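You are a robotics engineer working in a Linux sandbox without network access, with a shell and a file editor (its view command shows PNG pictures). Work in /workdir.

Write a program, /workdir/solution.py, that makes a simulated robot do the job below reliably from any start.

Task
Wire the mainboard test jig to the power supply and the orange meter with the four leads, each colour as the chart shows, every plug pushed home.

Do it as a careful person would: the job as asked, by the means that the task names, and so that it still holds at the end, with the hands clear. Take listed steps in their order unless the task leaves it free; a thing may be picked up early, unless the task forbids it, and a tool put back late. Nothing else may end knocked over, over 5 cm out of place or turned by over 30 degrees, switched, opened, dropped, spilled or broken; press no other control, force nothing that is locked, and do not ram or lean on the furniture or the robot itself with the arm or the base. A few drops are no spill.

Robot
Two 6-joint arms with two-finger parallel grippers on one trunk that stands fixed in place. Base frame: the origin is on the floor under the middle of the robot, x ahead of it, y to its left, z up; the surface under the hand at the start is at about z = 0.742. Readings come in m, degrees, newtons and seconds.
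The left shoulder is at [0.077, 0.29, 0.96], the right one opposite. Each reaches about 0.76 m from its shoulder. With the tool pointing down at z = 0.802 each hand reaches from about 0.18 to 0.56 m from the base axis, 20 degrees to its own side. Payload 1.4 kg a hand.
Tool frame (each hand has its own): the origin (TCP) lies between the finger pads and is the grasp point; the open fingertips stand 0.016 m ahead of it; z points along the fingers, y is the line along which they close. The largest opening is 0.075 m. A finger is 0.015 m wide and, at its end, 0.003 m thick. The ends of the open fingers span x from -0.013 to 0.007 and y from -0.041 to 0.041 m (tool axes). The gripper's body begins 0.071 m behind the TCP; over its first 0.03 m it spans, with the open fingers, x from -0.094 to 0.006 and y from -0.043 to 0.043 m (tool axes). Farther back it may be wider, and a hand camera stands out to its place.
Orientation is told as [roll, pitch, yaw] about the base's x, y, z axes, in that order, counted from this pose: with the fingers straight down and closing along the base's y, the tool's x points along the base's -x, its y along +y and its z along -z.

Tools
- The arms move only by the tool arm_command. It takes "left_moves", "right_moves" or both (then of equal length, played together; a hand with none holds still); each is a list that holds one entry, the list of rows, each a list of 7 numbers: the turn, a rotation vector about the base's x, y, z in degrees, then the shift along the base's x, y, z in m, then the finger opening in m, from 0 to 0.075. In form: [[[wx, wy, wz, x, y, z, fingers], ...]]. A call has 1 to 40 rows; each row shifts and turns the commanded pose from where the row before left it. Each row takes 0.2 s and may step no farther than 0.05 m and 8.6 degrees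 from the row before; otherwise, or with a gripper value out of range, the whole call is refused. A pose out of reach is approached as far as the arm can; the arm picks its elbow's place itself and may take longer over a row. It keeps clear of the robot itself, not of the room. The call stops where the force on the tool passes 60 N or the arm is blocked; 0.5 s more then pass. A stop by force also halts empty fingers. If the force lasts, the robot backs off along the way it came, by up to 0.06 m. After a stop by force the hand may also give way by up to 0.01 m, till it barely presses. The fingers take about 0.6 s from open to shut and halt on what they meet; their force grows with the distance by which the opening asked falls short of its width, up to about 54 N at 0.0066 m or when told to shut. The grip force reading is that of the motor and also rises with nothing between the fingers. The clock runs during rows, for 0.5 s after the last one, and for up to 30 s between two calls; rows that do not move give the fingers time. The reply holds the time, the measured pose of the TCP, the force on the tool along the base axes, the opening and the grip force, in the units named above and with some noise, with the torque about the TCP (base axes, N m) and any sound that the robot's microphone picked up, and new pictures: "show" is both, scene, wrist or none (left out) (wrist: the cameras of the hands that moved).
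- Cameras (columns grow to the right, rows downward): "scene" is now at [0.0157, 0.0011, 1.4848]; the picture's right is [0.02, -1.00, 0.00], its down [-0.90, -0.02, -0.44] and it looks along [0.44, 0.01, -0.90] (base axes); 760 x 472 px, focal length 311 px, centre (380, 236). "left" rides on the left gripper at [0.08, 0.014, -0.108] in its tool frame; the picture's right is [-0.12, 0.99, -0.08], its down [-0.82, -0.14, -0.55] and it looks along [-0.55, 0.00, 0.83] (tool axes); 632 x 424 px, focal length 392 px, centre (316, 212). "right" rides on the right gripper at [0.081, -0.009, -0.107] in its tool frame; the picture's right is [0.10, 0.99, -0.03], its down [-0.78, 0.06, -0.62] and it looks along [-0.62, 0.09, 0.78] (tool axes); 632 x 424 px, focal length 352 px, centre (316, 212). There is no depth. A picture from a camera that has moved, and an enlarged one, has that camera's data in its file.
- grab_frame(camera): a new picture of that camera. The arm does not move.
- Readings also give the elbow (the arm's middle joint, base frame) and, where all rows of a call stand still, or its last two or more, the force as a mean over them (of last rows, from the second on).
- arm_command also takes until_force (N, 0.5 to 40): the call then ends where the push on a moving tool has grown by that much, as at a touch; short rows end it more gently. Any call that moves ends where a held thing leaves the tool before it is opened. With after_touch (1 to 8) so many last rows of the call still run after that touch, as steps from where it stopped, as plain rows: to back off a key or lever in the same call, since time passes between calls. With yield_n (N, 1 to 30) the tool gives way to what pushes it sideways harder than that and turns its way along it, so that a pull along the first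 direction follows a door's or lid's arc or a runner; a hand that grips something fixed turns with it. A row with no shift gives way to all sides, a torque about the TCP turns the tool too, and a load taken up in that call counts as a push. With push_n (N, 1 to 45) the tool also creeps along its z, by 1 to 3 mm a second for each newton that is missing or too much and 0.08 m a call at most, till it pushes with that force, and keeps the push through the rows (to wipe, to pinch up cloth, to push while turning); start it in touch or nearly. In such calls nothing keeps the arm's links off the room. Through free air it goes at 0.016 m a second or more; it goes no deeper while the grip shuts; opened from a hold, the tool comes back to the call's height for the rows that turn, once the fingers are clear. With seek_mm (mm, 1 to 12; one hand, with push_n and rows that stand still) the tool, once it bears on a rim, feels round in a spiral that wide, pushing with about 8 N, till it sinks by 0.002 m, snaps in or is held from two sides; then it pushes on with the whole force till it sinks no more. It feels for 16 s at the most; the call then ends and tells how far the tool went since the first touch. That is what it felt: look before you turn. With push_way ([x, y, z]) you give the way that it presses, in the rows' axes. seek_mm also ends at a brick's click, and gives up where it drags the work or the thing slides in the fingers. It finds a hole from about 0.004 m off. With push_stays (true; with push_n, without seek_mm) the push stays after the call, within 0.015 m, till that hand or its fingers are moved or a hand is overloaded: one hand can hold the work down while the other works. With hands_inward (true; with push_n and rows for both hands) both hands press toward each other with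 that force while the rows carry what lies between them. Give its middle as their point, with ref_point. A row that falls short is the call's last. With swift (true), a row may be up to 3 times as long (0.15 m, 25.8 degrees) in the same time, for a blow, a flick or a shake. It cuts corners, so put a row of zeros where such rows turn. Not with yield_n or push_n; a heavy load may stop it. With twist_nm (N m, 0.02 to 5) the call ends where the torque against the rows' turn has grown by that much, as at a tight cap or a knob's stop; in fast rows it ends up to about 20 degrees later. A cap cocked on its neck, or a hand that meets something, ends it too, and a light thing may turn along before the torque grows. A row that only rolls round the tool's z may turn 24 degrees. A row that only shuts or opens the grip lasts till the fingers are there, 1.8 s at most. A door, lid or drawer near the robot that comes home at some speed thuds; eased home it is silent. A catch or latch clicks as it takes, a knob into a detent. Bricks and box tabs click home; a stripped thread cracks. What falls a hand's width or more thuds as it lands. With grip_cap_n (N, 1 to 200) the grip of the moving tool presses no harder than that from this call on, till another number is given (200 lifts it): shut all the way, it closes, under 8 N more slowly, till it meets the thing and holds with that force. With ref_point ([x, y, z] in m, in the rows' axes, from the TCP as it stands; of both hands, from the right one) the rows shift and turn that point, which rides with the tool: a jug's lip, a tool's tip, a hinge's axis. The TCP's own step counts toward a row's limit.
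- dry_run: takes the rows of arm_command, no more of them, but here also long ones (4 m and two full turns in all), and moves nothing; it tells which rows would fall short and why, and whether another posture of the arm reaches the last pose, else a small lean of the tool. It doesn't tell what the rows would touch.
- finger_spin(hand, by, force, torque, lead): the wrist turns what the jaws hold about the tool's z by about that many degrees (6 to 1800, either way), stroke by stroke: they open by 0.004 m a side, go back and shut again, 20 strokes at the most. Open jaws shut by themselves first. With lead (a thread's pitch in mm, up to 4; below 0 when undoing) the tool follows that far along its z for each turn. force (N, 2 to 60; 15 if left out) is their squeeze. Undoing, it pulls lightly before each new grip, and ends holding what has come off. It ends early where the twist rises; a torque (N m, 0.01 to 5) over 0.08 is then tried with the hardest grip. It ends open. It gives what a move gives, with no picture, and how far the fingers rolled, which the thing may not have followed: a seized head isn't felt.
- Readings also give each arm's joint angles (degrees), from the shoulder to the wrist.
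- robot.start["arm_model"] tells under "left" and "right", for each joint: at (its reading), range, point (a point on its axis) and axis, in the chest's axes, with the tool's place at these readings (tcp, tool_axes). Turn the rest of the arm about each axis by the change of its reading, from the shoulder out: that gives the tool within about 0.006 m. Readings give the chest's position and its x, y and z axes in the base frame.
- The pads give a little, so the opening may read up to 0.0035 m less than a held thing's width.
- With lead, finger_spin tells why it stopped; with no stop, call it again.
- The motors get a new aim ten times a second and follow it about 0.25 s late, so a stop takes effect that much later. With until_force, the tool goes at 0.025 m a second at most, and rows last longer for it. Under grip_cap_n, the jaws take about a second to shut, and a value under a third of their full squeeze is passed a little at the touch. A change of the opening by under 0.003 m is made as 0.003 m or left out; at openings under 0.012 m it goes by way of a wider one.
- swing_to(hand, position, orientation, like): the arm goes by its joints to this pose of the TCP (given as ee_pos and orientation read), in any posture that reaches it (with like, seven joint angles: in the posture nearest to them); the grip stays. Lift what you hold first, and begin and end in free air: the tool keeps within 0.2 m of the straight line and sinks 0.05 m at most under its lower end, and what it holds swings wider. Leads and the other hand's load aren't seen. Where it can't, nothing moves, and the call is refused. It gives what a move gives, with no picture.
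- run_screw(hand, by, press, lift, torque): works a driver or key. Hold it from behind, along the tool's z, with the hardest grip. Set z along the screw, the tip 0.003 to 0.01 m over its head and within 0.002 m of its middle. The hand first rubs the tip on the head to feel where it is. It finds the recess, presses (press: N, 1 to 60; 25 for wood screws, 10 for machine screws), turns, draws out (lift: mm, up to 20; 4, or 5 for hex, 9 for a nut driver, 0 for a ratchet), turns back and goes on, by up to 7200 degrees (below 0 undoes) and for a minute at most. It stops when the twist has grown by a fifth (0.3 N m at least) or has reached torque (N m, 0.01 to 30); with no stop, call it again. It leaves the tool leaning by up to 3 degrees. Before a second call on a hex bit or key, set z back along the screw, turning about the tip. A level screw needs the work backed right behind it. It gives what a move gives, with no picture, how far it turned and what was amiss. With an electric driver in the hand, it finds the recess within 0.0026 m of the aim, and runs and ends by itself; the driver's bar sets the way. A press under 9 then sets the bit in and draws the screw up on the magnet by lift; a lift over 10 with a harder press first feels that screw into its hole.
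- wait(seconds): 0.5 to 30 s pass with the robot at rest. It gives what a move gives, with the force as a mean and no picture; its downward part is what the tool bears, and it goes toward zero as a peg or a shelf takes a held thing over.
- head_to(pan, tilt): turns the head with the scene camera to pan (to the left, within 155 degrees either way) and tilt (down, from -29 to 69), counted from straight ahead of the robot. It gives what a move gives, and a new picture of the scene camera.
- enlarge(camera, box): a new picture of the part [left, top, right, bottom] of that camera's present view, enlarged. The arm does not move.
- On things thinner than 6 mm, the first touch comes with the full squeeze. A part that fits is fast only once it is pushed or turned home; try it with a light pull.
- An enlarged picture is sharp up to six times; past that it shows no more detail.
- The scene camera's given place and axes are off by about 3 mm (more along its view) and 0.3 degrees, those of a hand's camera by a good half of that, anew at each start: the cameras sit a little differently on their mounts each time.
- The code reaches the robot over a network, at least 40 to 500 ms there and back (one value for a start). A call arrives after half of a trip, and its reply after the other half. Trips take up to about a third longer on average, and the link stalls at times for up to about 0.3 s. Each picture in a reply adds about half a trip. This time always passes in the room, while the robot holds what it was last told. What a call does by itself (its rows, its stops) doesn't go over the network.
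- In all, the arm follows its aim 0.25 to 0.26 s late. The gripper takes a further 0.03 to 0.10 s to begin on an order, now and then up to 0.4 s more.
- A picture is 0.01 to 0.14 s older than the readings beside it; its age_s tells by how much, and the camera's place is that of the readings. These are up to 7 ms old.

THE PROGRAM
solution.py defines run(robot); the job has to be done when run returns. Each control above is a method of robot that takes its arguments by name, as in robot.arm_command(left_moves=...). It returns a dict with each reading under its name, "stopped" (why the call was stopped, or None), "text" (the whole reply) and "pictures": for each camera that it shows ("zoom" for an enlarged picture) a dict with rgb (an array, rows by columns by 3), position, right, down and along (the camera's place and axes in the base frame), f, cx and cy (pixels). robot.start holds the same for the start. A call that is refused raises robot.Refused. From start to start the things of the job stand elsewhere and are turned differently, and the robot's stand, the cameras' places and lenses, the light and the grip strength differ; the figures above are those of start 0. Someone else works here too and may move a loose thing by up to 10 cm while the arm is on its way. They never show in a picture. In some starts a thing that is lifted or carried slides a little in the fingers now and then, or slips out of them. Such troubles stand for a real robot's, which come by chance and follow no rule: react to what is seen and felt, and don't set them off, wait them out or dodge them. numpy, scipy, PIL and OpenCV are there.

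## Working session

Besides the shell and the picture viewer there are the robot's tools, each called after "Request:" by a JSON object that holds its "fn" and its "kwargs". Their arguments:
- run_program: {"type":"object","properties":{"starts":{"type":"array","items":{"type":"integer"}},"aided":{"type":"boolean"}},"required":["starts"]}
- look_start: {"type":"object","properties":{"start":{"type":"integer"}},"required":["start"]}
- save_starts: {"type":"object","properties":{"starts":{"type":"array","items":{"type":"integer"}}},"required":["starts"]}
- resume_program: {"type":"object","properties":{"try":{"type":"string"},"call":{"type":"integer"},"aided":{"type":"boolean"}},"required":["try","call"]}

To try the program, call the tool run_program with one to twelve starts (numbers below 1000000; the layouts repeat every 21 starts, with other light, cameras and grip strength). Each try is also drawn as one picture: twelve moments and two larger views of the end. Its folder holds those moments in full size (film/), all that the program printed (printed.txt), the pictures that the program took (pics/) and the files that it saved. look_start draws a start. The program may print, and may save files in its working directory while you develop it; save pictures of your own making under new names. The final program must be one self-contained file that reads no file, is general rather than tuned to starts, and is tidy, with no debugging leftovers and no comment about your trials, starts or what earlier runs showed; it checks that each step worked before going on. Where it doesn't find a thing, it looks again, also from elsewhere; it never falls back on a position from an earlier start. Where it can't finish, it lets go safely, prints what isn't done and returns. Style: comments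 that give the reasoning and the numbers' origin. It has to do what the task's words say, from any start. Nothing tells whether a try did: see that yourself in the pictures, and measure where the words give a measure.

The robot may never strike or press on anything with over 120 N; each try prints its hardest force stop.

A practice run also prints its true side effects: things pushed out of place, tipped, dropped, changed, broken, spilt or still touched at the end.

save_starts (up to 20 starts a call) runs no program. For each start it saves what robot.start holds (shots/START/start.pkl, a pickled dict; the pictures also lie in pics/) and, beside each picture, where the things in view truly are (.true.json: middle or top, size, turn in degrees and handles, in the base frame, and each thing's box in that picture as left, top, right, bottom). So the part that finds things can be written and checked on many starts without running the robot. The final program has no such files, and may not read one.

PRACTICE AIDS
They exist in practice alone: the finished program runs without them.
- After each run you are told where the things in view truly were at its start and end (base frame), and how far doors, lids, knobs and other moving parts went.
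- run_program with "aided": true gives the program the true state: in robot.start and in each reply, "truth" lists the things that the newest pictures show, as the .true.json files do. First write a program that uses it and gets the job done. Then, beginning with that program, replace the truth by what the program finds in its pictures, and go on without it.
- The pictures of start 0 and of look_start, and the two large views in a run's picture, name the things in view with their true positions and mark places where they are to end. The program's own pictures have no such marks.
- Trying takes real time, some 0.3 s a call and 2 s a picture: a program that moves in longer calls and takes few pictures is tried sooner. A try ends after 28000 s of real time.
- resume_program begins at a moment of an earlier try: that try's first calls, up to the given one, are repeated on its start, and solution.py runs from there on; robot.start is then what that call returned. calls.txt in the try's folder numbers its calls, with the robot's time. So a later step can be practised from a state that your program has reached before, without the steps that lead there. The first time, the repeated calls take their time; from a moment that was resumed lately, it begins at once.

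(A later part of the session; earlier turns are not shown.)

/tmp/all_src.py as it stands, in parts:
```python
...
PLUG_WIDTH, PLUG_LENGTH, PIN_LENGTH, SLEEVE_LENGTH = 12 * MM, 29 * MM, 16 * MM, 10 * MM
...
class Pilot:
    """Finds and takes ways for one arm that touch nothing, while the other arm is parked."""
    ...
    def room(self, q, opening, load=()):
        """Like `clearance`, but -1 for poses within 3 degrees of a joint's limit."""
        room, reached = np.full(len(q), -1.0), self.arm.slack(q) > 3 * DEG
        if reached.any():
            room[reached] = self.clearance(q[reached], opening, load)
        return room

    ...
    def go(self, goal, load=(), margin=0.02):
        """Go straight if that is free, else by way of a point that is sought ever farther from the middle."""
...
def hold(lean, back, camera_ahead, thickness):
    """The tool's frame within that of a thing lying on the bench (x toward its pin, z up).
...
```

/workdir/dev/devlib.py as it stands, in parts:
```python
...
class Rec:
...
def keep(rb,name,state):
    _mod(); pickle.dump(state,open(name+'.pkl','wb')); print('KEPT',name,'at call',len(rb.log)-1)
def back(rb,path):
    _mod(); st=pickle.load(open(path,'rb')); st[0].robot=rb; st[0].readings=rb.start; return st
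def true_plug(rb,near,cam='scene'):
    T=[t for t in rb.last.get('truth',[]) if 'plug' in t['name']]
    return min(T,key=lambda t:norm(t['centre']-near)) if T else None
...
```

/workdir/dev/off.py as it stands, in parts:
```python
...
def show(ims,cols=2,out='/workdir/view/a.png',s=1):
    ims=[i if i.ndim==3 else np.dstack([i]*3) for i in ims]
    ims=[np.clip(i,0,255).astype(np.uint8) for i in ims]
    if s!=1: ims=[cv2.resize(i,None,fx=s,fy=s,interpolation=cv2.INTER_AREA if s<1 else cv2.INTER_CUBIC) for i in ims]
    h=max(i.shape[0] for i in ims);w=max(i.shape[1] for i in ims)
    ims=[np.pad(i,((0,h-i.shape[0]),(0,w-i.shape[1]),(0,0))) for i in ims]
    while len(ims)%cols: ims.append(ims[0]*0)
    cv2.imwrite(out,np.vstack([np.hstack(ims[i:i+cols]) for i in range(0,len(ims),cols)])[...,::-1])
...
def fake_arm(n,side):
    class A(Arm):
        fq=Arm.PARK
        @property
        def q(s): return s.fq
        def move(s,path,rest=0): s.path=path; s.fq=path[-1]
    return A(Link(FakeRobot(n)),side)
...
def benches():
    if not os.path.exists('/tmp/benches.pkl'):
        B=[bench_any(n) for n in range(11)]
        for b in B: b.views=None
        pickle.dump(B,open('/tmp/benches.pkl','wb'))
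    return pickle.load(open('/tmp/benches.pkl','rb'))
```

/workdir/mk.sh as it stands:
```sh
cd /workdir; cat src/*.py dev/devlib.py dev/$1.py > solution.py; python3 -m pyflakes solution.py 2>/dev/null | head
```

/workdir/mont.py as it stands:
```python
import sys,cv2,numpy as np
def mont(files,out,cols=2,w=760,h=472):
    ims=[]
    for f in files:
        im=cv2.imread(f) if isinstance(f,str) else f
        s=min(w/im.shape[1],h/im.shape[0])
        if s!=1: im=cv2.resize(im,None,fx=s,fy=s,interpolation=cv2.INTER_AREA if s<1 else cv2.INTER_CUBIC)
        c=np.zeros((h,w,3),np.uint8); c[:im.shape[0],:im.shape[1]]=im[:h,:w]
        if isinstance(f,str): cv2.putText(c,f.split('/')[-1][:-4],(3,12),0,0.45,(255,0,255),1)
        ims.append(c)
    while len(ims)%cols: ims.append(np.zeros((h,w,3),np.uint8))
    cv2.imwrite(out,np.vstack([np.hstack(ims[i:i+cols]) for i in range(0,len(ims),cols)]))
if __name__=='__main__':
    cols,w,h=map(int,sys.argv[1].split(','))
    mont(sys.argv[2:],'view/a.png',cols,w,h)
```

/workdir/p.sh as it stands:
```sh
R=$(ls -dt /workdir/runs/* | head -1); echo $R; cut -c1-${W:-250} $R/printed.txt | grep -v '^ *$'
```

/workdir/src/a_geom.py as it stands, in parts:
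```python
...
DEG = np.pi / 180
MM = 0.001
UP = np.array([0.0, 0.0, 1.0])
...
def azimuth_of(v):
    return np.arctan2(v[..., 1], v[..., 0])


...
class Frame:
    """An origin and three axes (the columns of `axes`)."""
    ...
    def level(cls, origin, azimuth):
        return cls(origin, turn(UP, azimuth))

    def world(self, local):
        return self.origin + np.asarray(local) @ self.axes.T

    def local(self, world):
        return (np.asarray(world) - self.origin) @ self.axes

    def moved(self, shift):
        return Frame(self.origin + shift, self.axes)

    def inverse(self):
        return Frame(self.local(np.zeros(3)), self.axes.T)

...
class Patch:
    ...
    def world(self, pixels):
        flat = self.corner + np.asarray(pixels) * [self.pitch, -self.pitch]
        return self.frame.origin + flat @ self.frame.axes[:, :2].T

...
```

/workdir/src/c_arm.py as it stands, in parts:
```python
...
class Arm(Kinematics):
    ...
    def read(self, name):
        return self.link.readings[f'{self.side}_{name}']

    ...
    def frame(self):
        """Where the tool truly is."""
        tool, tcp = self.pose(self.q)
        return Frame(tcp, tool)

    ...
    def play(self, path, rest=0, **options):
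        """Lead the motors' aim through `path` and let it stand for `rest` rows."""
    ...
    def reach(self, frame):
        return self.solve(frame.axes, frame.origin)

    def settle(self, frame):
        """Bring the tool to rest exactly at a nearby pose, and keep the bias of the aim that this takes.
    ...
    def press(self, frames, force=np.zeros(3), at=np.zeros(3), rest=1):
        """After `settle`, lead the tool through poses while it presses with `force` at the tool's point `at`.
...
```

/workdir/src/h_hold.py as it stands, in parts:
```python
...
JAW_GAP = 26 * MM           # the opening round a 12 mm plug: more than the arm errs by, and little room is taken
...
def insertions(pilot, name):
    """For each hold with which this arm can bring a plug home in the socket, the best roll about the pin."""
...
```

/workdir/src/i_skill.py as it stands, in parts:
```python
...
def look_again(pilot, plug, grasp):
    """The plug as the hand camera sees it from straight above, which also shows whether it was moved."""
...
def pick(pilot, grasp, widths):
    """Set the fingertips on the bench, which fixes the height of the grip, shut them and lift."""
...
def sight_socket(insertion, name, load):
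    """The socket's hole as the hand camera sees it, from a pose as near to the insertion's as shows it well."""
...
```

```bash
cd /workdir && cat src/h_hold.py src/i_skill.py dev/devlib.py dev/d3.py; ls dev; cat dev/off.py
```

```text
# ---------------------------------------------------------------- ways of holding and inserting a plug

JAW_GAP = 26 * MM           # the opening round a 12 mm plug: more than the arm errs by, and little room is taken

# `pin` is the frame of a plug that is home: its origin is the body's middle, and x points into the socket.
Insertion = namedtuple('Insertion', 'cost pilot hold pin')


def hold_at(lean, camera_ahead, back, thickness):
    """The tool's frame within that of a thing that lies on the bench (x toward its pin, z up).

    The fingers lean toward the pin, and their tips rest on the bench, `back` behind the thing's middle."""
    axes = turn([0, 1, 0], -lean) @ np.diag([1.0, -1, -1] if camera_ahead else [-1.0, 1, -1])
    tips = np.array([[-5.5, 0, 16], [6, 0, 16]]) * MM @ axes.T
    return Frame([-back - tips[:, 0].mean(), 0, -tips[:, 2].min() - thickness / 2], axes)


def insertions(pilot, name):
    """For each hold with which this arm can bring a plug home in the socket, the best roll about the pin."""
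    bench, panel = pilot.bench, pilot.bench.sockets[name].panel
    # Leaning farther, the gripper's heel (29 degrees) or its camera (50) would meet the bench at the pick.
    leans = [(29, True)]
    if 'supply' in name:
        leans += [(lean, True) for lean in range(0, 29, 5)] + [(lean, False) for lean in range(25, 51, 5)]
    rolls = np.arange(-180, 180, 4) * DEG
    pins = panel.axes @ turn(UP, rolls) @ np.transpose([[0, 0, -1], [-1, 0, 0], [0, 1, 0]])
    home = panel.world(bench.scale * PLUG_LENGTH / 2 * UP)
    options = []
    for lean, camera_ahead in leans:
        hold = hold_at(lean * DEG, camera_ahead, (4 if 'supply' in name else 1) * MM, bench.scale * PLUG_WIDTH)
        poses = [pilot.arm.solve(pins @ hold.axes, home + pins @ (hold.origin - [out, 0, 0]))
                 for out in (0, PIN_LENGTH + 8 * MM)]
        room = np.min([pilot.room(q, PLUG_WIDTH + 3 * MM) for q in poses], axis=0)
        # Wanted are room, joints that can be aimed 20 degrees farther for the push, and a straight wrist.
        cost = (np.maximum(8 * MM - room, 0) / (6 * MM)) ** 2 + poses[0][:, 4] ** 2
        cost += (np.maximum(20 * DEG - pilot.arm.slack(poses[0]), 0) / (8 * DEG)) ** 2
        if 'supply' in name:        # the camera should face the panel
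            cost += 0.5 * rolls ** 2 + 1.5 * camera_ahead
        best = cost.argmin()
        if room[best] > -4 * MM:
            options.append(Insertion(cost[best], pilot, hold, Frame(home, pins[best])))
    return options


# ---------------------------------------------------------------- handling

def look_again(pilot, plug, grasp):
    """The plug as the hand camera sees it from straight above, which also shows whether it was moved."""
    arm, bench = pilot.arm, pilot.bench
    side, lean = grid(np.arange(-180, 180, 10) * DEG, np.array([29, 15, 0]) * DEG)
    tool = turn(UP, side) @ turn([0, 1, 0], -lean) @ np.diag([1.0, -1, -1])
    q = arm.solve(tool, plug.middle - tool @ (arm.mount.origin + 0.2 * turn([0, 1, 0], -26 * DEG) @ UP))
    cost = norm(q - arm.reach(grasp)) - 3 * lean + 100 * np.maximum(0.01 - pilot.room(q, 0.06), 0)
    arm.opening = 0.06
    pilot.go(q[cost.argmin()])
    view = arm.look()[0]
    patch = Patch(Frame.level(plug.middle, plug.azimuth), (-0.05, 0.05), (-0.04, 0.04), 0.8 * MM)
    image = rectify([view], patch)
    # The cameras' colour casts differ; the same ground in both pictures tells by how much.
    shown = image.any(-1)
    gain = np.median(image[shown] / (rectify(bench.views, patch)[shown] + 1.0), axis=0)
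    likeness = lead_maps(image, bench.mat * gain)[plug.colour] * shown
    for seen in bench.find_plugs(plug.colour, likeness, patch, view.frame.origin):
        print('  again', ((seen.middle - plug.middle) * 1e3).round(1), round(wrapped(seen.azimuth - plug.azimuth) / DEG, 1), round(seen.score, 2))
        if norm(seen.middle - plug.middle) < 12 * MM and abs(wrapped(seen.azimuth - plug.azimuth)) < 15 * DEG:
            return seen
    raise Failed(f'the {plug.colour} plug is not where it was')


def pick(pilot, grasp, widths):
    """Set the fingertips on the bench, which fixes the height of the grip, shut them and lift."""
    arm = pilot.arm
    arm.opening = JAW_GAP
    pilot.go(arm.reach(grasp.moved(0.04 * UP)))
    arm.settle(grasp.moved(0.02 * UP))
    arm.press([grasp.moved(height * UP) for height in (0.01, 0.003, 0)], -4 * UP)
    print('  touch', ((arm.frame().origin - grasp.origin) * 1e3).round(1), arm.read('wrist_force'))
    width = arm.grip(0)
    print('  grip', width, ((arm.frame().origin - grasp.origin) * 1e3).round(1), arm.read('wrist_force'))
    if not widths[0] < width < widths[1]:
        arm.grip(JAW_GAP)
    arm.press([grasp.moved(height * UP) for height in (0.01, 0.025, 0.045)])
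    if arm.opening:
        raise Failed(f'the fingers shut on {width / MM:.1f} mm')


def sight_socket(insertion, name, load):
    """The socket's hole as the hand camera sees it, from a pose as near to the insertion's as shows it well."""
    pilot = insertion.pilot
    arm, bench, socket = pilot.arm, pilot.bench, pilot.bench.sockets[name]
    turns = pilot.random.normal(0, 1, (3000, 3)) * pilot.random.uniform(0, 0.9, (3000, 1))
    tool = Rotation.from_rotvec(turns).as_matrix() @ (insertion.pin @ insertion.hold).axes
    # 21 degrees off the tool's axis and 8 to one side, the view passes both the picture's edge and the held plug.
    aside = pilot.random.choice([-8, 8], len(tool)) * DEG
    sight = turn([0, 1, 0], -21 * DEG) @ turn([1, 0, 0], aside) @ UP
    distance = pilot.random.uniform(0.16, 0.26, len(tool))
    q = arm.solve(tool, socket.panel.origin - apply(tool, arm.mount.origin * [1, 0, 1] + distance[:, None] * sight))
    squareness = -apply(tool, sight) @ socket.panel.axes[:, 2]
    cost = norm(turns) + 2 * distance + 10 * np.maximum(0.45 - squareness, 0) - 0.5 * squareness
    cost += 100 * np.maximum(0.012 - pilot.room(q, PLUG_WIDTH, load), 0)
    patch = Patch(socket.panel, (-0.02, 0.02), (-0.02, 0.02), 0.4 * MM)
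    for _ in range(2):
        best = cost.argmin()
        pilot.go(q[best], load)
        views = arm.look(socket.panel.origin, 1200)
        for ring in find_rings(views, patch, bench.scale * RING_RADIUS):
            miss, ray = ring.point - socket.panel.origin, unit(ring.point - views[0].frame.origin)
            print('  ring', ring.colour, round(ring.score, 2), (miss * 1e3).round(1), ((miss - ray * (miss @ ray)) * 1e3).round(1))
            if ring.colour == socket.colour and ring.score > 0.45 and norm(miss) < 12 * MM:
                return ring.point - ray * (miss @ ray)      # along the ray the picture tells nothing
        cost[aside == aside[best]] += 1
    raise Failed(f'the socket {name} was not seen where it had been')



import pickle,time,sys,types
np.set_printoptions(precision=4,suppress=True,linewidth=250,legacy='1.25')
class Rec:
    def __init__(s,robot): s.r=robot; s.log=[('start',{},s.strip(robot.start))]; s.Refused=robot.Refused; s.start=robot.start; s.last=robot.start
    def strip(s,r):
        r=dict(r); r['pictures']={c:{k:v for k,v in p.items() if k!='rgb'} for c,p in r.get('pictures',{}).items()}; return r
    def __getattr__(s,n):
        if n.startswith('__'): raise AttributeError(n)
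        def f(**k):
            r=getattr(s.r,n)(**k); s.log.append((n,k,s.strip(r))); s.last=r
            return r
        return f
    def save(s): pickle.dump(s.log,open('log.pkl','wb'))
def _mod():
    m=types.ModuleType('solmod'); m.__dict__.update(globals()); m.__name__='solmod'; sys.modules['solmod']=m
    for v in list(globals().values()):
        if isinstance(v,type) and v.__module__==__name__: v.__module__='solmod'
    Link.__getstate__=lambda s:{'x':0}
def keep(rb,name,state):
    _mod(); pickle.dump(state,open(name+'.pkl','wb')); print('KEPT',name,'at call',len(rb.log)-1)
def back(rb,path):
    _mod(); st=pickle.load(open(path,'rb')); st[0].robot=rb; st[0].readings=rb.start; return st
def true_plug(rb,near,cam='scene'):
    T=[t for t in rb.last.get('truth',[]) if 'plug' in t['name']]
    return min(T,key=lambda t:norm(t['centre']-near)) if T else None
def prepare(rb):
    link=Link(rb);arms=[Arm(link,s) for s in('left','right')]
    for a in arms: a.move([Arm.PARK],rest=2); calibrate_mount(a)
    b=Bench(link)
    V=b.photograph(np.transpose(grid(np.arange(0.2,0.76,0.05),np.arange(-0.55,0.56,0.05),[b.height])))
    b.find_fixtures(V); V+=b.photograph(b.chart.points()[::50,::50],700)
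    b.wiring=b.read_chart(V); b.survey(V); P=[Pilot(a,b) for a in arms]
    calibrate(P,b); b.find_fixtures(V); b.survey(b.photograph(b.ground().points()[::50,::50])); print(b.height,b.scale)
    return link,b,P
def run(robot):
    rb=Rec(robot)
    keep(rb,'ready',prepare(rb))
    print(' '*3000)
am.py
arm2.py
ba.py
cal0.py
d1.py
d2.py
d3.py
devlib.py
e1.py
e10.py
e11.py
e12.py
e13.py
e2.py
e3.py
e4.py
e5.py
e6.py
e7.py
e8.py
e9.py
fit2.py
fit3.py
fitc.py
fitm.py
kin.py
off.py
t1.py
t2.py
t3.py
t4.py
t5.py
t6.py
t7.py
util.py
import sys,json,glob,os,pickle,time
import numpy as np, cv2
np.set_printoptions(precision=4,suppress=True,linewidth=220)
_src=''.join(open(f).read() for f in sorted(glob.glob('/workdir/src/*.py')))
open('/tmp/all_src.py','w').write(_src)
exec(compile(_src,'/tmp/all_src.py','exec'))
def loadpic(f):
    p=json.load(open(f[:-4]+'.json')); p['rgb']=cv2.imread(f)[...,::-1].copy(); return p
def loadview(f): return View(loadpic(f))
def show(ims,cols=2,out='/workdir/view/a.png',s=1):
    ims=[i if i.ndim==3 else np.dstack([i]*3) for i in ims]
    ims=[np.clip(i,0,255).astype(np.uint8) for i in ims]
    if s!=1: ims=[cv2.resize(i,None,fx=s,fy=s,interpolation=cv2.INTER_AREA if s<1 else cv2.INTER_CUBIC) for i in ims]
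    h=max(i.shape[0] for i in ims);w=max(i.shape[1] for i in ims)
    ims=[np.pad(i,((0,h-i.shape[0]),(0,w-i.shape[1]),(0,0))) for i in ims]
    while len(ims)%cols: ims.append(ims[0]*0)
    cv2.imwrite(out,np.vstack([np.hstack(ims[i:i+cols]) for i in range(0,len(ims),cols)])[...,::-1])
def survey_data(n,run='020'):
    d=f'/workdir/runs/{run}_start{n}'
    Z=[loadview(f) for f in sorted(glob.glob(d+'/pics/*zoom.png'))]
    whole=loadview(sorted(glob.glob(d+'/pics/*scene.png'))[-1])
    log=pickle.load(open(d+'/log.pkl','rb'))
    return whole,Z,log[4][2]['truth']
def shot_truth(n):
    j=json.load(open(glob.glob(f'/workdir/shots/{n%21}/**/*scene*.true.json',recursive=True)[0])); return j if isinstance(j,list) else j.get('things',j)
def bench_of(n):
    whole,Z,truth=survey_data(n)
    b=Bench(None); b.height=np.median([t['foot_top_z'][0] for t in truth if 'plug' in t['name']])
    V=[whole]+Z; b.find_fixtures(V); b.wiring=b.read_chart(V); b.survey(V)
    return b,V,truth
def overlay(b):
    P=b.ground(); im=np.full(P.shape+(3,),200.0)
    for c,m in b.maps.items(): im+=m[...,None]*(np.array(LEAD_COLOURS[c])*140-im)
    im=np.uint8(im)
    for p in b.plugs:
        a=P.pixel(p.middle).astype(int);e=P.pixel(p.middle+0.04*heading(p.azimuth)).astype(int)
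        cv2.line(im,tuple(a),tuple(e),(0,160,0),2);cv2.putText(im,'%.2f'%p.score,tuple(a+[0,-15]),0,0.8,(150,0,150),2)
    return im
class FakeRobot:
    class Refused(Exception): pass
    def __init__(s,n): s.start=pickle.load(open(f'/workdir/shots/{n%21}/start.pkl','rb'))
def fake_arm(n,side):
    class A(Arm):
        fq=Arm.PARK
        @property
        def q(s): return s.fq
        def move(s,path,rest=0): s.path=path; s.fq=path[-1]
    return A(Link(FakeRobot(n)),side)
def scat(x,y,c=None,w=270,h=170,yr=None,line=False):
    im=np.full((h,w,3),255,np.uint8);x=np.asarray(x);y=np.asarray(y);y0,y1=(y.min(),y.max()) if yr is None else (np.median(y)-yr,np.median(y)+yr)
    P=np.c_[10+(w-20)*(x-x.min())/(np.ptp(x)+1e-9),h-14-(h-28)*(y-y0)/(y1-y0+1e-9)].astype(int)
    for i,p in enumerate(P): cv2.circle(im,tuple(p),3,(220,0,0) if c is None or c[i] else (0,0,220),-1)
    if line: cv2.polylines(im,[P.astype(np.int32)],False,(0,0,0))
    cv2.putText(im,'x %.2f..%.2f y %.2f..%.2f'%(x.min(),x.max(),y0,y1),(3,11),0,0.38,(0,0,0));im[-1]=0;im[:,-1]=0;return im
def bench_any(n):
    if n!=10: return bench_of(n or 21)[0]
    V=[loadview(f) for f in sorted(glob.glob(f'/workdir/runs/021_start10/pics/*.png'))[3:12]]
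    b=Bench(None);b.height=0.741;b.find_fixtures(V);b.wiring=b.read_chart(V);b.survey(V);return b
def benches():
    if not os.path.exists('/tmp/benches.pkl'):
        B=[bench_any(n) for n in range(11)]
        for b in B: b.views=None
        pickle.dump(B,open('/tmp/benches.pkl','wb'))
    return pickle.load(open('/tmp/benches.pkl','rb'))
```

```bash
cd /workdir && ls runs | tail -30; ls runs/023_start3 runs/023_start3/pics | tail -30; cat > /tmp/t.py <<'E'
exec(open('/workdir/dev/off.py').read())
fs=sorted(glob.glob('/workdir/runs/023_start3/pics/*scene.png'))
show([cv2.imread(fs[-1])[...,::-1]],1,s=1.6)
E
python3 /tmp/t.py
```

```text
008_start0
009_start0
010_start0
011_start0
012_start0
013_start0
014_start0
015_start0
016_start0
017_start0
018_start0
019_start0
020_start1
020_start10
020_start2
020_start21
020_start3
020_start4
020_start5
020_start6
020_start7
020_start8
020_start9
021_start0
021_start10
021_start8
022_start0
022_start4
022_start8
023_start3
082_right.json
082_right.png
084_right.json
084_right.png
087_right.json
087_right.png
089_right.json
089_right.png
092_right.json
092_right.png
094_right.json
094_right.png
098_right.json
098_right.png
100_right.json
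100_right.png
103_scene.json
103_scene.png
104_zoom.json
104_zoom.png
105_zoom.json
105_zoom.png
106_zoom.json
106_zoom.png
107_zoom.json
107_zoom.png
108_zoom.json
108_zoom.png
109_zoom.json
109_zoom.png
```

View /workdir/view/a.png

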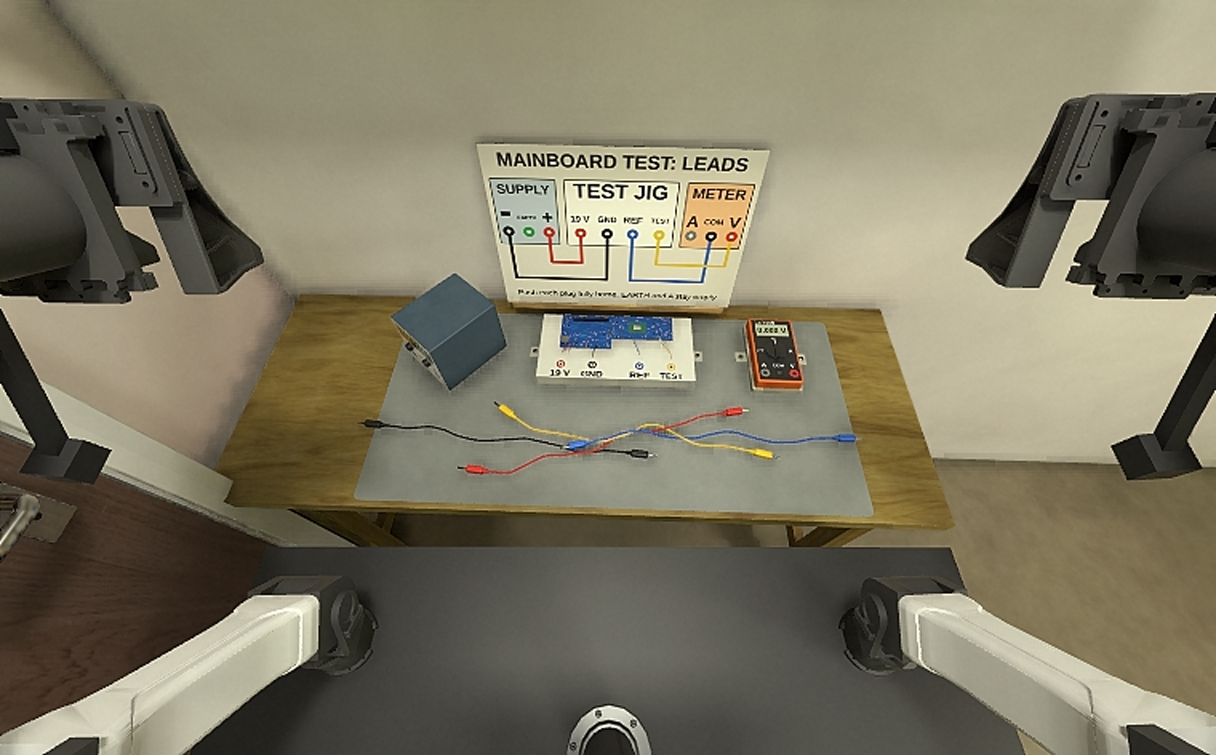

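```bash
cd /workdir && cat > /tmp/t.py <<'E'
exec(open('/workdir/dev/off.py').read())
B=benches()
for n,b in enumerate(B):
    P=[Pilot(fake_arm(n,s),b) for s in('left','right')]
    t=time.time()
    print('start',n)
    for col,names in b.wiring.items():
        line=f'  {col:6}'
        for name in names:
            opts=[o for p in P for o in insertions(p,name)]
            line+=f' | {name:9}'
            for pl in sorted([p for p in b.plugs if p.colour==col],key=lambda p:b.frame.local(p.middle)[0]):
                best=None
                for o in opts:
                    g=Frame.level(pl.middle,pl.azimuth)@o.hold
                    q=np.array([o.pilot.arm.reach(g.moved(h*UP)) for h in(0.003,0.05)])
                    r=o.pilot.room(q,JAW_GAP).min()
                    if r>-0.003 and (best is None or o.cost<best.cost): best=o
                line+=' %5s'%('-' if best is None else best.pilot.arm.side[0]+'%.1f'%best.cost)
        print(line)
E
python3 /tmp/t.py
```

```text
start 0
  red    | supply +      -     - | jig 19 V      -     -
  black  | supply -   l7.3     - | jig GND    l0.0  r0.0
  blue   | jig REF    l0.0  r0.0 | meter COM  l0.0  r0.0
  yellow | jig TEST      -     - | meter V       -     -
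start 1
  red    | supply +   l2.7  l0.2 | jig 19 V      -     -
  black  | supply -   l2.2  l0.4 | jig GND    l0.0  r0.0
  blue   | jig REF    l0.0  r0.0 | meter COM  l0.0  r0.0
  yellow | jig TEST   l0.0  r0.0 | meter V    l0.0  r0.0
start 2
  red    | supply +   l0.3  l0.3 | jig 19 V   l0.0     -
  black  | supply -   l0.4  l0.4 | jig GND       -  l0.0
  blue   | jig REF    l0.0  r0.0 | meter COM  l0.0  r0.0
  yellow | jig TEST   l0.0  r0.0 | meter V    l0.0  r0.0
start 3
  red    | supply +   l2.2  l0.3 | jig 19 V   l0.0  r0.0
  black  | supply -   l0.6  l0.6 | jig GND    l0.0     -
  blue   | jig REF       -  r0.0 | meter COM     -  r0.0
  yellow | jig TEST   l0.0  r0.0 | meter V       -  r0.0
start 4
  red    | supply +   r0.2  r0.2 | jig 19 V      -  r0.0
  black  | supply -   r0.3  l0.3 | jig GND    l0.0  r0.0
  blue   | jig REF       -  r0.0 | meter COM     -  r0.1
  yellow | jig TEST      -     - | meter V       -     -
start 5
  red    | supply +   l1.4  l0.3 | jig 19 V   l0.0  r0.0
  black  | supply -   l0.6  l0.3 | jig GND    l0.0  r0.0
  blue   | jig REF    l0.0     - | meter COM  l0.0     -
  yellow | jig TEST   l0.0  r0.0 | meter V    l0.0  r0.0
start 6
  red    | supply +   l0.3  l0.3 | jig 19 V   l0.0     -
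  black  | supply -   l5.8  l0.5 | jig GND       -  r0.0
  blue   | jig REF    l0.0  r0.0 | meter COM  l0.0  r0.0
  yellow | jig TEST   l0.0     - | meter V    r0.0     -
start 7
  red    | supply +   r0.2  r1.4 | jig 19 V   l0.0  r0.0
  black  | supply -   l0.2  l0.2 | jig GND       -  r0.0
  blue   | jig REF    l0.0     - | meter COM     -     -
  yellow | jig TEST   l0.0  r0.0 | meter V       -  r0.0
start 8
  red    | supply +      -  l1.3 | jig 19 V      -  r0.0
  black  | supply -      -     - | jig GND       -     -
  blue   | jig REF    l0.0     - | meter COM  r0.0     -
  yellow | jig TEST   l0.0  r0.0 | meter V    l0.0  r0.0
start 9
  red    | supply +   l0.2  r4.1 | jig 19 V   l0.0     -
  black  | supply -   l0.2  l0.2 | jig GND    l0.0  r0.0
  blue   | jig REF    l0.0  r0.0 | meter COM     -  r0.4
  yellow | jig TEST      -     - | meter V       -     -
start 10
  red    | supply +   l1.6  r0.2 | jig 19 V   l0.0  r0.0
  black  | supply -   l0.8  l0.8 | jig GND    l0.0  r0.0
  blue   | jig REF    l0.0     - | meter COM  l0.1     -
  yellow | jig TEST      -     - | meter V       -     -
```

```bash
cd /workdir && cat >> dev/devlib.py <<'E'
def choose(b,P,name,pl):
    best=None
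    for o in [o for p in P for o in insertions(p,name)]:
        g=Frame.level(pl.middle,pl.azimuth)@o.hold
        q=np.array([o.pilot.arm.reach(g.moved(h*UP)) for h in(0.003,0.05)])
        if o.pilot.room(q,JAW_GAP).min()>-0.003 and (best is None or o.cost<best.cost): best=o
    return best
def plug_of(b,col,i): return sorted([p for p in b.plugs if p.colour==col],key=lambda p:b.frame.local(p.middle)[0])[i]
def tp(rb,near,cam='scene'):
    r=rb.grab_frame(camera=cam); t=true_plug(rb,near)
    return t
E
cat > dev/d4.py <<'E'
def run(robot):
    rb=Rec(robot); link,b,P=back(rb,'/workdir/runs/023_start3/ready.pkl')
    name='supply -'; pl=plug_of(b,'black',0); o=choose(b,P,name,pl); arm=o.pilot.arm
    print(o.hold.origin,o.hold.axes,o.pin.axes)
    print(pl,tp(rb,pl.middle))
    pl=look_again(o.pilot,pl,Frame.level(pl.middle,pl.azimuth)@o.hold); print(pl)
    pick(o.pilot,Frame.level(pl.middle,pl.azimuth)@o.hold,(0.008,0.014))
    f=arm.frame()@o.hold.inverse(); print('held',f.world([0.008*b.scale,0,0]),tp(rb,f.origin,arm.side))
    load=list(o.hold.local([[0.03,0,0],[-0.02,0,0]]))
    hole=sight_socket(o,name,load)
    pin=o.pin.moved(hole-b.sockets[name].panel.origin)
    at=lambda out:(pin@o.hold).moved(-out*pin.axes[:,0])
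    o.pilot.go(arm.reach(at(0.035)),load)
    arm.settle(at(0.021))
    f=arm.frame()@o.hold.inverse(); print('held',f.world([0.008*b.scale,0,0]),tp(rb,f.origin,arm.side))
    print([t for t in rb.last['truth'] if 'supply' in t['name']]); print(hole,b.supply.origin,azimuth_of(b.supply.axes[:,0])/DEG)
    keep(rb,'hover',(link,b,P,o,pin))
    print(' '*3000)
E
bash mk.sh d4
```

```text
(no output)
```

Request:
{"fn": "resume_program", "kwargs": {"try": "023_start3", "call": 85, "aided": true}}

```text
start 3: the program ran to its end; ended at 275 s after 21 calls; force stops 0; side effects: rig black lead a is still touched; picture: runs/024_start3/film.png
truly, at the start (base frame, m): red patch lead middle [0.358, -0.001, 0.744]; red banana plug middle [0.31, 0.224, 0.745], turned -7.0 degrees; red banana plug middle [0.417, -0.227, 0.745], turned 9.0 degrees; yellow patch lead middle [0.37, -0.036, 0.744]; yellow banana plug middle [0.421, 0.184, 0.745], turned -37.0 degrees; yellow banana plug middle [0.335, -0.264, 0.745], turned -14.0 degrees; black patch lead middle [0.364, 0.175, 0.742]; black banana plug middle [0.392, 0.41, 0.745], turned -7.0 degrees; black banana plug middle [0.336, -0.059, 0.745], turned -7.0 degrees; blue patch lead middle [0.368, -0.174, 0.744]; blue banana plug middle [0.35, 0.06, 0.749], turned 12.0 degrees; blue banana plug middle [0.366, -0.41, 0.745], turned 0.0 degrees; orange meter middle [0.532, -0.305, 0.757], turned -92.0 degrees; small power supply middle [0.543, 0.281, 0.8], turned -132.0 degrees
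truly, at the end (base frame, m): red patch lead middle [0.362, 0.0, 0.745]; red banana plug middle [0.31, 0.224, 0.745], turned -4.0 degrees; red banana plug middle [0.417, -0.227, 0.745], turned 9.0 degrees; yellow patch lead middle [0.371, -0.036, 0.744]; yellow banana plug middle [0.421, 0.186, 0.745], turned -35.0 degrees; yellow banana plug middle [0.335, -0.264, 0.745], turned -14.0 degrees; black patch lead middle [0.373, 0.27, 0.746]; black banana plug middle [0.499, 0.369, 0.772], turned -132.0 degrees; black banana plug middle [0.335, 0.046, 0.745], turned -9.0 degrees; blue patch lead middle [0.369, -0.174, 0.744]; blue banana plug middle [0.355, 0.061, 0.745], turned 8.0 degrees; blue banana plug middle [0.366, -0.41, 0.745], turned 0.0 degrees; small power supply middle [0.543, 0.281, 0.8], turned -132.0 degrees
truly, parts that move: door lever turns from 0 (shut) to 40 (open) degrees: -0 at the start, -0 to -0 on the way, -0 at the end
```

```bash
cd /workdir && W=600 bash p.sh; ls $(ls -dt runs/* | head -1)/pics | tail
```

```text
/workdir/runs/024_start3
[-0.0161  0.      0.0091] [[-0.6428  0.      0.766 ]
 [ 0.      1.      0.    ]
 [-0.766   0.     -0.6428]] [[ 0.7403  0.6462 -0.1853]
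 [-0.6723  0.7116 -0.2041]
 [-0.      0.2756  0.9613]]
Plug(colour='black', middle=array([0.3954, 0.404 , 0.7466]), azimuth=1.3767958045897064, score=0.8977495781026124) {'name': 'black banana plug', 'centre': [0.392, 0.41, 0.745], 'size': [0.011, 0.011, 0.043], 'yaw': -7.0, 'tilt': 90, 'foot_top_z': [0.739, 0.75]}
  again [ 2.9 -1.2  0. ] 4.3 0.63
Plug(colour='black', middle=array([0.3984, 0.4028, 0.7466]), azimuth=1.4514251374415776, score=0.6341349840809927)
   settle [ 0.11 -0.    0.02  0.46  0.74 -0.19] [-1.8 -1.1 -1.4]
   settle [-0.09 -0.03 -0.19  0.32 -0.15 -0.18] [ 0.5 -0.2  0.9]
   settle [ 0.07 -0.07  0.19 -0.42  0.1   0.35] [ 0.1  0.2 -0.2]
  touch [-3.9 -2.2  1.5] [-4.4, -3.7, 13.6]
  grip 0.0105 [ 1.1 -3.   1.6] [-2.4, -3.9, 10.5]
held [0.3981 0.4109 0.7906] {'name': 'black banana plug', 'centre': [0.393, 0.414, 0.786], 'size': [0.011, 0.011, 0.043], 'yaw': -7.0, 'tilt': 90, 'foot_top_z': [0.78, 0.792]}
  ring plain 0.88 [0.7 0.8 0.9] [1.  0.5 0.8]
   settle [ 0.19  0.01  0.24 -0.2   0.1  -0.15] [-1.3  0.6 -0.7]
   settle [-0.01 -0.15 -0.29  0.78 -0.21  0.14] [-0.   0.5  0.5]
   settle [-0.06  0.13  0.38 -0.58 -0.13 -0.28] [-1.1 -0.6 -1.5]
held [0.5031 0.3703 0.777 ] {'name': 'black banana plug', 'centre': [0.499, 0.369, 0.772], 'size': [0.011, 0.011, 0.043], 'yaw': -132.0, 'tilt': 91, 'foot_top_z': [0.765, 0.78]}
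[{'name': 'small power supply', 'centre': [0.543, 0.281, 0.8], 'size': [0.109, 0.145, 0.122], 'yaw': -132.0, 'tilt': 0, 'foot_top_z': [0.739, 0.862]}]
[0.5222 0.3513 0.7755] [0.4984 0.3257 0.7408] -132.24332212565787
KEPT hover at call 21
114_left.json
114_left.png
125_left.json
125_left.png
127_left.json
127_left.png
128_zoom.json
128_zoom.png
135_left.json
135_left.png
```

```bash
cd /workdir && R=runs/024_start3/pics; python3 mont.py 2,632,424 $R/114_left.png $R/127_left.png $R/128_zoom.png $R/135_left.png
cat > dev/d5.py <<'E'
def run(robot):
    rb=Rec(robot); link,b,P,o,pin=back(rb,'/workdir/runs/024_start3/hover.pkl'); arm=o.pilot.arm
    at=lambda out:(pin@o.hold).moved(-out*pin.axes[:,0])
    goal=arm.reach(at(0.03)); aim=goal+arm.bias
    def rep(tag): print(tag,np.degrees(aim-arm.q).round(2),((arm.frame().origin-at(0.03).origin)*1e3).round(1))
    arm.play([aim],rest=1); rep('plain')
    S=[1,1,-0.8,-0.8,0.6,0.6,-0.45,-0.45,0.3,-0.2,0]
    for i in range(4): arm.play(aim+np.outer(S,arm.SWING)); rep('A')
    for i in range(2): arm.play(aim-np.outer(S,arm.SWING)); rep('-A')
    S=[(-1)**i*1.6*(1-i/24) for i in range(25)]
    for i in range(3): arm.play(aim+np.outer(S,arm.SWING)); rep('B')
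    for i in range(2): arm.play(aim-np.outer(S,arm.SWING)); rep('-B')
    S=[2,2,1.5,1,0.5,0.2,0,0]
    for i in range(3): arm.play(aim+np.outer(S,arm.SWING)); rep('C')
    for i in range(3): arm.play(aim-np.outer(S,arm.SWING)); rep('-C')
    for i in range(2): arm.play([aim],rest=5); rep('rest')
    print(' '*3000)
E
bash mk.sh d5; tail -3 runs/024_start3/calls.txt | cut -c1-200
```

```text
104 271.8 s arm_command
105 274.7 s arm_command
106 274.9 s grab_frame
```

View /workdir/view/a.png

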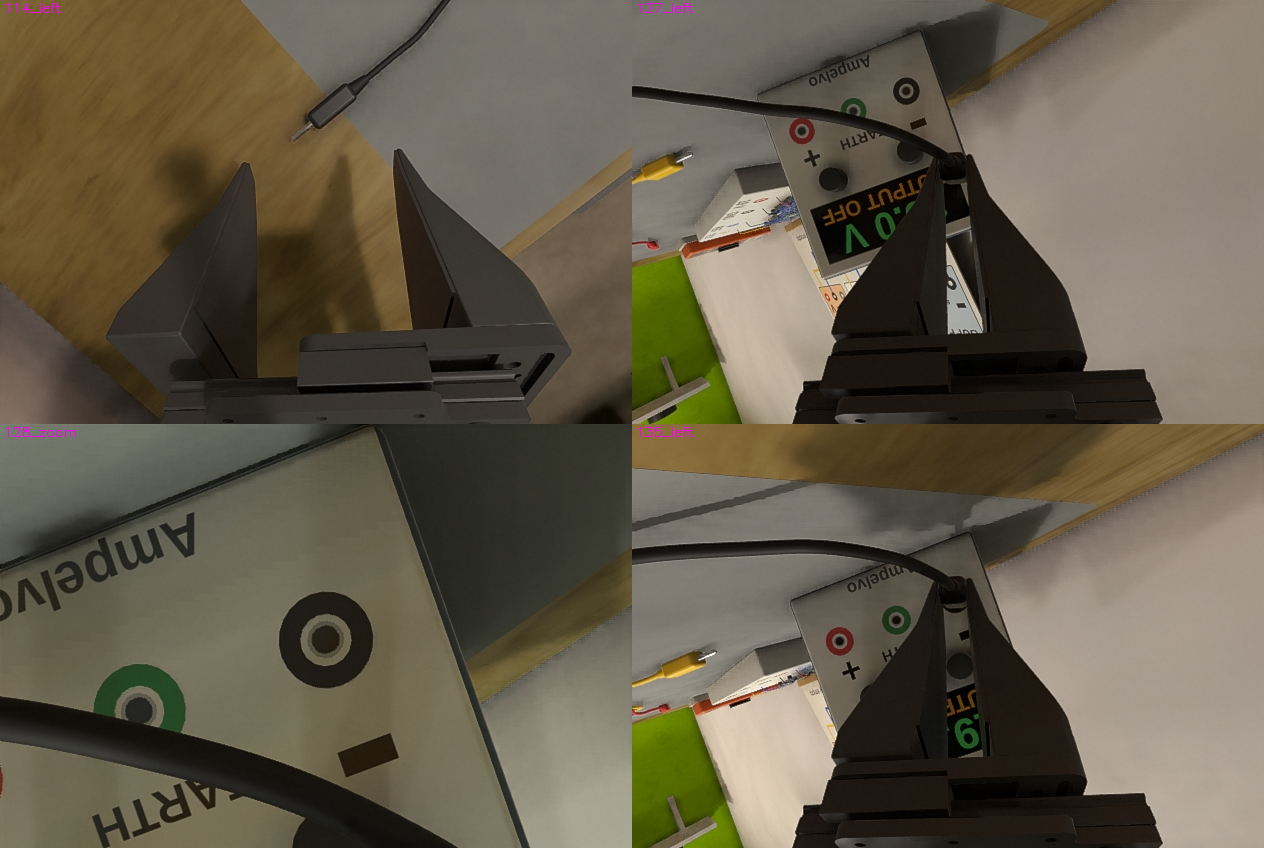

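Request:
{"fn": "resume_program", "kwargs": {"try": "024_start3", "call": 106}}

```text
start 3: the program ran to its end; ended at 339 s after 20 calls; force stops 0; side effects: rig black lead a is still touched; picture: runs/025_start3/film.png
truly, at the start (base frame, m): red patch lead middle [0.358, -0.001, 0.744]; red banana plug middle [0.31, 0.224, 0.745], turned -7.0 degrees; red banana plug middle [0.417, -0.227, 0.745], turned 9.0 degrees; yellow patch lead middle [0.37, -0.036, 0.744]; yellow banana plug middle [0.421, 0.184, 0.745], turned -37.0 degrees; yellow banana plug middle [0.335, -0.264, 0.745], turned -14.0 degrees; black patch lead middle [0.364, 0.175, 0.742]; black banana plug middle [0.392, 0.41, 0.745], turned -7.0 degrees; black banana plug middle [0.336, -0.059, 0.745], turned -7.0 degrees; blue patch lead middle [0.368, -0.174, 0.744]; blue banana plug middle [0.35, 0.06, 0.749], turned 12.0 degrees; blue banana plug middle [0.366, -0.41, 0.745], turned 0.0 degrees; orange meter middle [0.532, -0.305, 0.757], turned -92.0 degrees; small power supply middle [0.543, 0.281, 0.8], turned -132.0 degrees
truly, at the end (base frame, m): red patch lead middle [0.362, 0.0, 0.745]; red banana plug middle [0.31, 0.224, 0.745], turned -4.0 degrees; red banana plug middle [0.417, -0.227, 0.745], turned 9.0 degrees; yellow patch lead middle [0.371, -0.036, 0.744]; yellow banana plug middle [0.421, 0.186, 0.745], turned -35.0 degrees; yellow banana plug middle [0.335, -0.264, 0.745], turned -14.0 degrees; black patch lead middle [0.369, 0.271, 0.745]; black banana plug middle [0.491, 0.373, 0.77], turned -131.0 degrees; black banana plug middle [0.335, 0.046, 0.745], turned -9.0 degrees; blue patch lead middle [0.369, -0.174, 0.744]; blue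 banana plug middle [0.355, 0.061, 0.745], turned 8.0 degrees; blue banana plug middle [0.366, -0.41, 0.745], turned 0.0 degrees; small power supply middle [0.543, 0.281, 0.8], turned -132.0 degrees
truly, parts that move: door lever turns from 0 (shut) to 40 (open) degrees: -0 at the start, -0 to -0 on the way, -0 at the end
```

```bash
cd /workdir && bash p.sh
```

```text
/workdir/runs/025_start3
plain [ 0.12  0.14  0.05  0.21 -0.02 -0.36] [-0.4 -0.4 -1.2]
A [-0.04  0.29 -0.2   0.46 -0.14 -0.16] [-1.2  0.1 -0.7]
A [ 0.08  0.16 -0.23  0.7   0.01  0.08] [-1.  -0.4 -1.4]
A [ 0.05  0.31 -0.14  0.23 -0.19 -0.2 ] [-1.3 -0.8 -0.8]
A [ 0.1   0.19 -0.    0.22 -0.23 -0.28] [-0.6 -1.  -0.9]
-A [-0.17 -0.01  0.24 -0.07 -0.66 -0.51] [-0.6 -0.1 -1.4]
-A [-0.07  0.14  0.05  0.24 -0.36 -0.27] [-0.6 -0.  -0.9]
B [-0.05  0.24  0.11  0.16 -0.2  -0.03] [-0.3  0.3 -0.3]
B [-0.02  0.27  0.01  0.07 -0.37 -0.28] [-0.9 -0.6 -0.5]
B [-0.02  0.14 -0.08  0.32 -0.23 -0.03] [-1.3 -0.4 -1.5]
-B [-0.02  0.3   0.14 -0.19 -0.29 -0.33] [-0.8 -0.3 -0.4]
-B [ 0.07  0.24 -0.1   0.26 -0.18 -0.19] [-1.1 -0.8 -1. ]
C [-0.13  0.19  0.17 -0.6  -0.36 -0.55] [-2.2 -0.1 -1.7]
C [-0.02 -0.03  0.26 -0.71 -0.51 -0.52] [-2.4 -1.5 -2.9]
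C [-0.01  0.    0.34 -0.67 -0.53 -0.61] [-1.6 -1.3 -2.2]
-C [ 0.11  0.33 -0.33  1.12  0.24  0.33] [-0.   0.3 -0.1]
-C [ 0.14  0.13 -0.33  1.33  0.25  0.35] [ 0.1  0.2 -1. ]
-C [ 0.19  0.22 -0.36  1.24  0.22  0.3 ] [ 0.  -0.3 -0.7]
rest [ 0.19  0.22 -0.36  1.24  0.22  0.3 ] [ 0.  -0.3 -0.7]
rest [ 0.19  0.22 -0.36  1.24  0.22  0.3 ] [ 0.  -0.3 -0.7]
```

```bash
cd /workdir && cat > dev/d5.py <<'E'
def run(robot):
    rb=Rec(robot); link,b,P,o,pin=back(rb,'/workdir/runs/024_start3/hover.pkl'); arm=o.pilot.arm
    L=b.scale*PIN_LENGTH; tipl=np.array([b.scale*PLUG_LENGTH/2+L,0,0]); tipt=o.hold.local(tipl)
    at=lambda d,y=0,z=0:(pin@o.hold).moved(pin.axes@[d*MM-L,y*MM,z*MM])
    def rep(tag,truth=False):
        s=''
        if truth:
            f=arm.frame()@o.hold.inverse(); t=tp(rb,f.origin,arm.side); s=str((t['centre'],t['yaw'],t['tilt'],[(t['centre'],t['yaw']) for t in rb.last['truth'] if 'supply' in t['name']]))
        print(tag,((pin.local(arm.frame().world(tipt))-tipl+[L,0,0])*1e3).round(1),(np.array(arm.read('wrist_force'))@pin.axes).round(0),'snap' in rb.last['text'],s)
    arm.settle(at(-4,0,7)); rep('hover',True)
    for F in(0,1,2,3):
        arm.press([at(0,0,7)],F*pin.axes[:,0],tipt); rep(f'F{F}')
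    rep('',True)
    for z in range(5,-14,-2):
        arm.press([at(0,0,z)],3*pin.axes[:,0],tipt); rep(f'z{z}')
    rep('',True)
    for z in range(-11,14,2):
        arm.press([at(0,0,z)],3*pin.axes[:,0],tipt); rep(f'z{z}')
    rep('',True)
    print(' '*3000)
E
bash mk.sh d5
```

```text
(no output)
```

Request:
{"fn": "resume_program", "kwargs": {"try": "024_start3", "call": 106, "aided": true}}

```text
start 3: the program ran to its end; ended at 315 s after 35 calls; force stops 0; side effects: rig black lead a is still touched; picture: runs/026_start3/film.png
truly, at the start (base frame, m): red patch lead middle [0.358, -0.001, 0.744]; red banana plug middle [0.31, 0.224, 0.745], turned -7.0 degrees; red banana plug middle [0.417, -0.227, 0.745], turned 9.0 degrees; yellow patch lead middle [0.37, -0.036, 0.744]; yellow banana plug middle [0.421, 0.184, 0.745], turned -37.0 degrees; yellow banana plug middle [0.335, -0.264, 0.745], turned -14.0 degrees; black patch lead middle [0.364, 0.175, 0.742]; black banana plug middle [0.392, 0.41, 0.745], turned -7.0 degrees; black banana plug middle [0.336, -0.059, 0.745], turned -7.0 degrees; blue patch lead middle [0.368, -0.174, 0.744]; blue banana plug middle [0.35, 0.06, 0.749], turned 12.0 degrees; blue banana plug middle [0.366, -0.41, 0.745], turned 0.0 degrees; orange meter middle [0.532, -0.305, 0.757], turned -92.0 degrees; small power supply middle [0.543, 0.281, 0.8], turned -132.0 degrees
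truly, at the end (base frame, m): red patch lead middle [0.362, 0.0, 0.745]; red banana plug middle [0.31, 0.224, 0.745], turned -4.0 degrees; red banana plug middle [0.417, -0.227, 0.745], turned 9.0 degrees; yellow patch lead middle [0.371, -0.036, 0.744]; yellow banana plug middle [0.421, 0.186, 0.745], turned -35.0 degrees; yellow banana plug middle [0.335, -0.264, 0.745], turned -14.0 degrees; black patch lead middle [0.374, 0.269, 0.748]; black banana plug middle [0.501, 0.363, 0.783], turned -132.0 degrees; black banana plug middle [0.335, 0.046, 0.745], turned -9.0 degrees; blue patch lead middle [0.369, -0.174, 0.744]; blue banana plug middle [0.355, 0.061, 0.745], turned 8.0 degrees; blue banana plug middle [0.366, -0.41, 0.745], turned 0.0 degrees; small power supply middle [0.543, 0.281, 0.8], turned -132.0 degrees
```

```bash
cd /workdir && bash p.sh
```

```text
/workdir/runs/026_start3
   settle [-0.05 -0.01 -0.28  0.1   0.06  0.04] [1.6 0.  1.2]
   settle [ 0.01 -0.28  0.2  -0.28  0.07  0.1 ] [0.4 0.  1.6]
   settle [ 0.02  0.21  0.04  0.05 -0.19 -0.09] [-1.1  0.2 -1.9]
hover [-3.   1.1  8.9] [-1. -2.  0.] False ([0.499, 0.366, 0.779], -132.0, 91, [([0.543, 0.281, 0.8], -132.0)])
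F0 [-0.1  1.1  7.8] [-1. -2.  2.] False 
F1 [1.1 0.7 8.4] [0. 0. 1.] False 
F2 [2.1 0.4 8.6] [-3. -3.  2.] False 
F3 [2.3 0.2 8.6] [-0.  1. -0.] False 
 [2.3 0.2 8.6] [-0.  1. -0.] False ([0.502, 0.364, 0.778], -132.0, 91, [([0.543, 0.281, 0.8], -132.0)])
z5 [ 2.3 -0.   6.9] [-4. -1.  2.] False 
z3 [ 2.1 -0.2  4.6] [-2. -1.  3.] False 
z1 [ 2.4 -1.   3. ] [-1. -0.  2.] False 
z-1 [ 3.3 -0.7  1.6] [-2. -1.  2.] False 
z-3 [ 4.3 -0.3  0.8] [-1. -3.  2.] False 
z-5 [ 4.6 -0.3  0.2] [-2. -1.  4.] False 
z-7 [ 5.6 -1.  -0.1] [-6. -3.  7.] False 
z-9 [ 6.3 -1.  -0.4] [-10.  -3.  13.] False 
z-11 [ 6.7 -1.6 -1.1] [-13.  -2.  16.] False 
z-13 [ 6.6 -1.5 -1.6] [-16.  -3.  20.] False 
 [ 6.6 -1.5 -1.6] [-16.  -3.  20.] False ([0.506, 0.362, 0.77], -133.0, 95, [([0.543, 0.281, 0.8], -132.0)])
z-11 [ 7.2 -1.4 -0.9] [-15.  -1.  14.] False 
z-9 [ 6.7 -1.  -0.3] [-10.   2.   9.] False 
z-7 [ 6.9 -1.   0.1] [-7.  1.  5.] False 
z-5 [ 6.7 -0.7  0.6] [-4.  2.  2.] False 
z-3 [ 6.5 -0.5  0.8] [-1.  2. -2.] False 
z-1 [ 6.1 -0.   1.2] [ 2.  2. -5.] False 
z1 [5.  0.7 1.4] [ 4.  3. -8.] False 
z3 [2.8 0.  2.2] [ 1.  1. -4.] False 
z5 [ 1.9 -0.5  4. ] [-0.  1. -3.] False 
z7 [ 2.2 -0.3  6. ] [-0.  2. -3.] False 
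z9 [ 2.4 -0.1  8.8] [-0.  2. -3.] False 
z11 [ 2.5  0.2 10.7] [-2.  2. -2.] False 
z13 [ 2.3  0.6 13.4] [-1.  1. -3.] False 
 [ 2.3  0.6 13.4] [-1.  1. -3.] False ([0.501, 0.363, 0.783], -132.0, 92, [([0.543, 0.281, 0.8], -132.0)])
```

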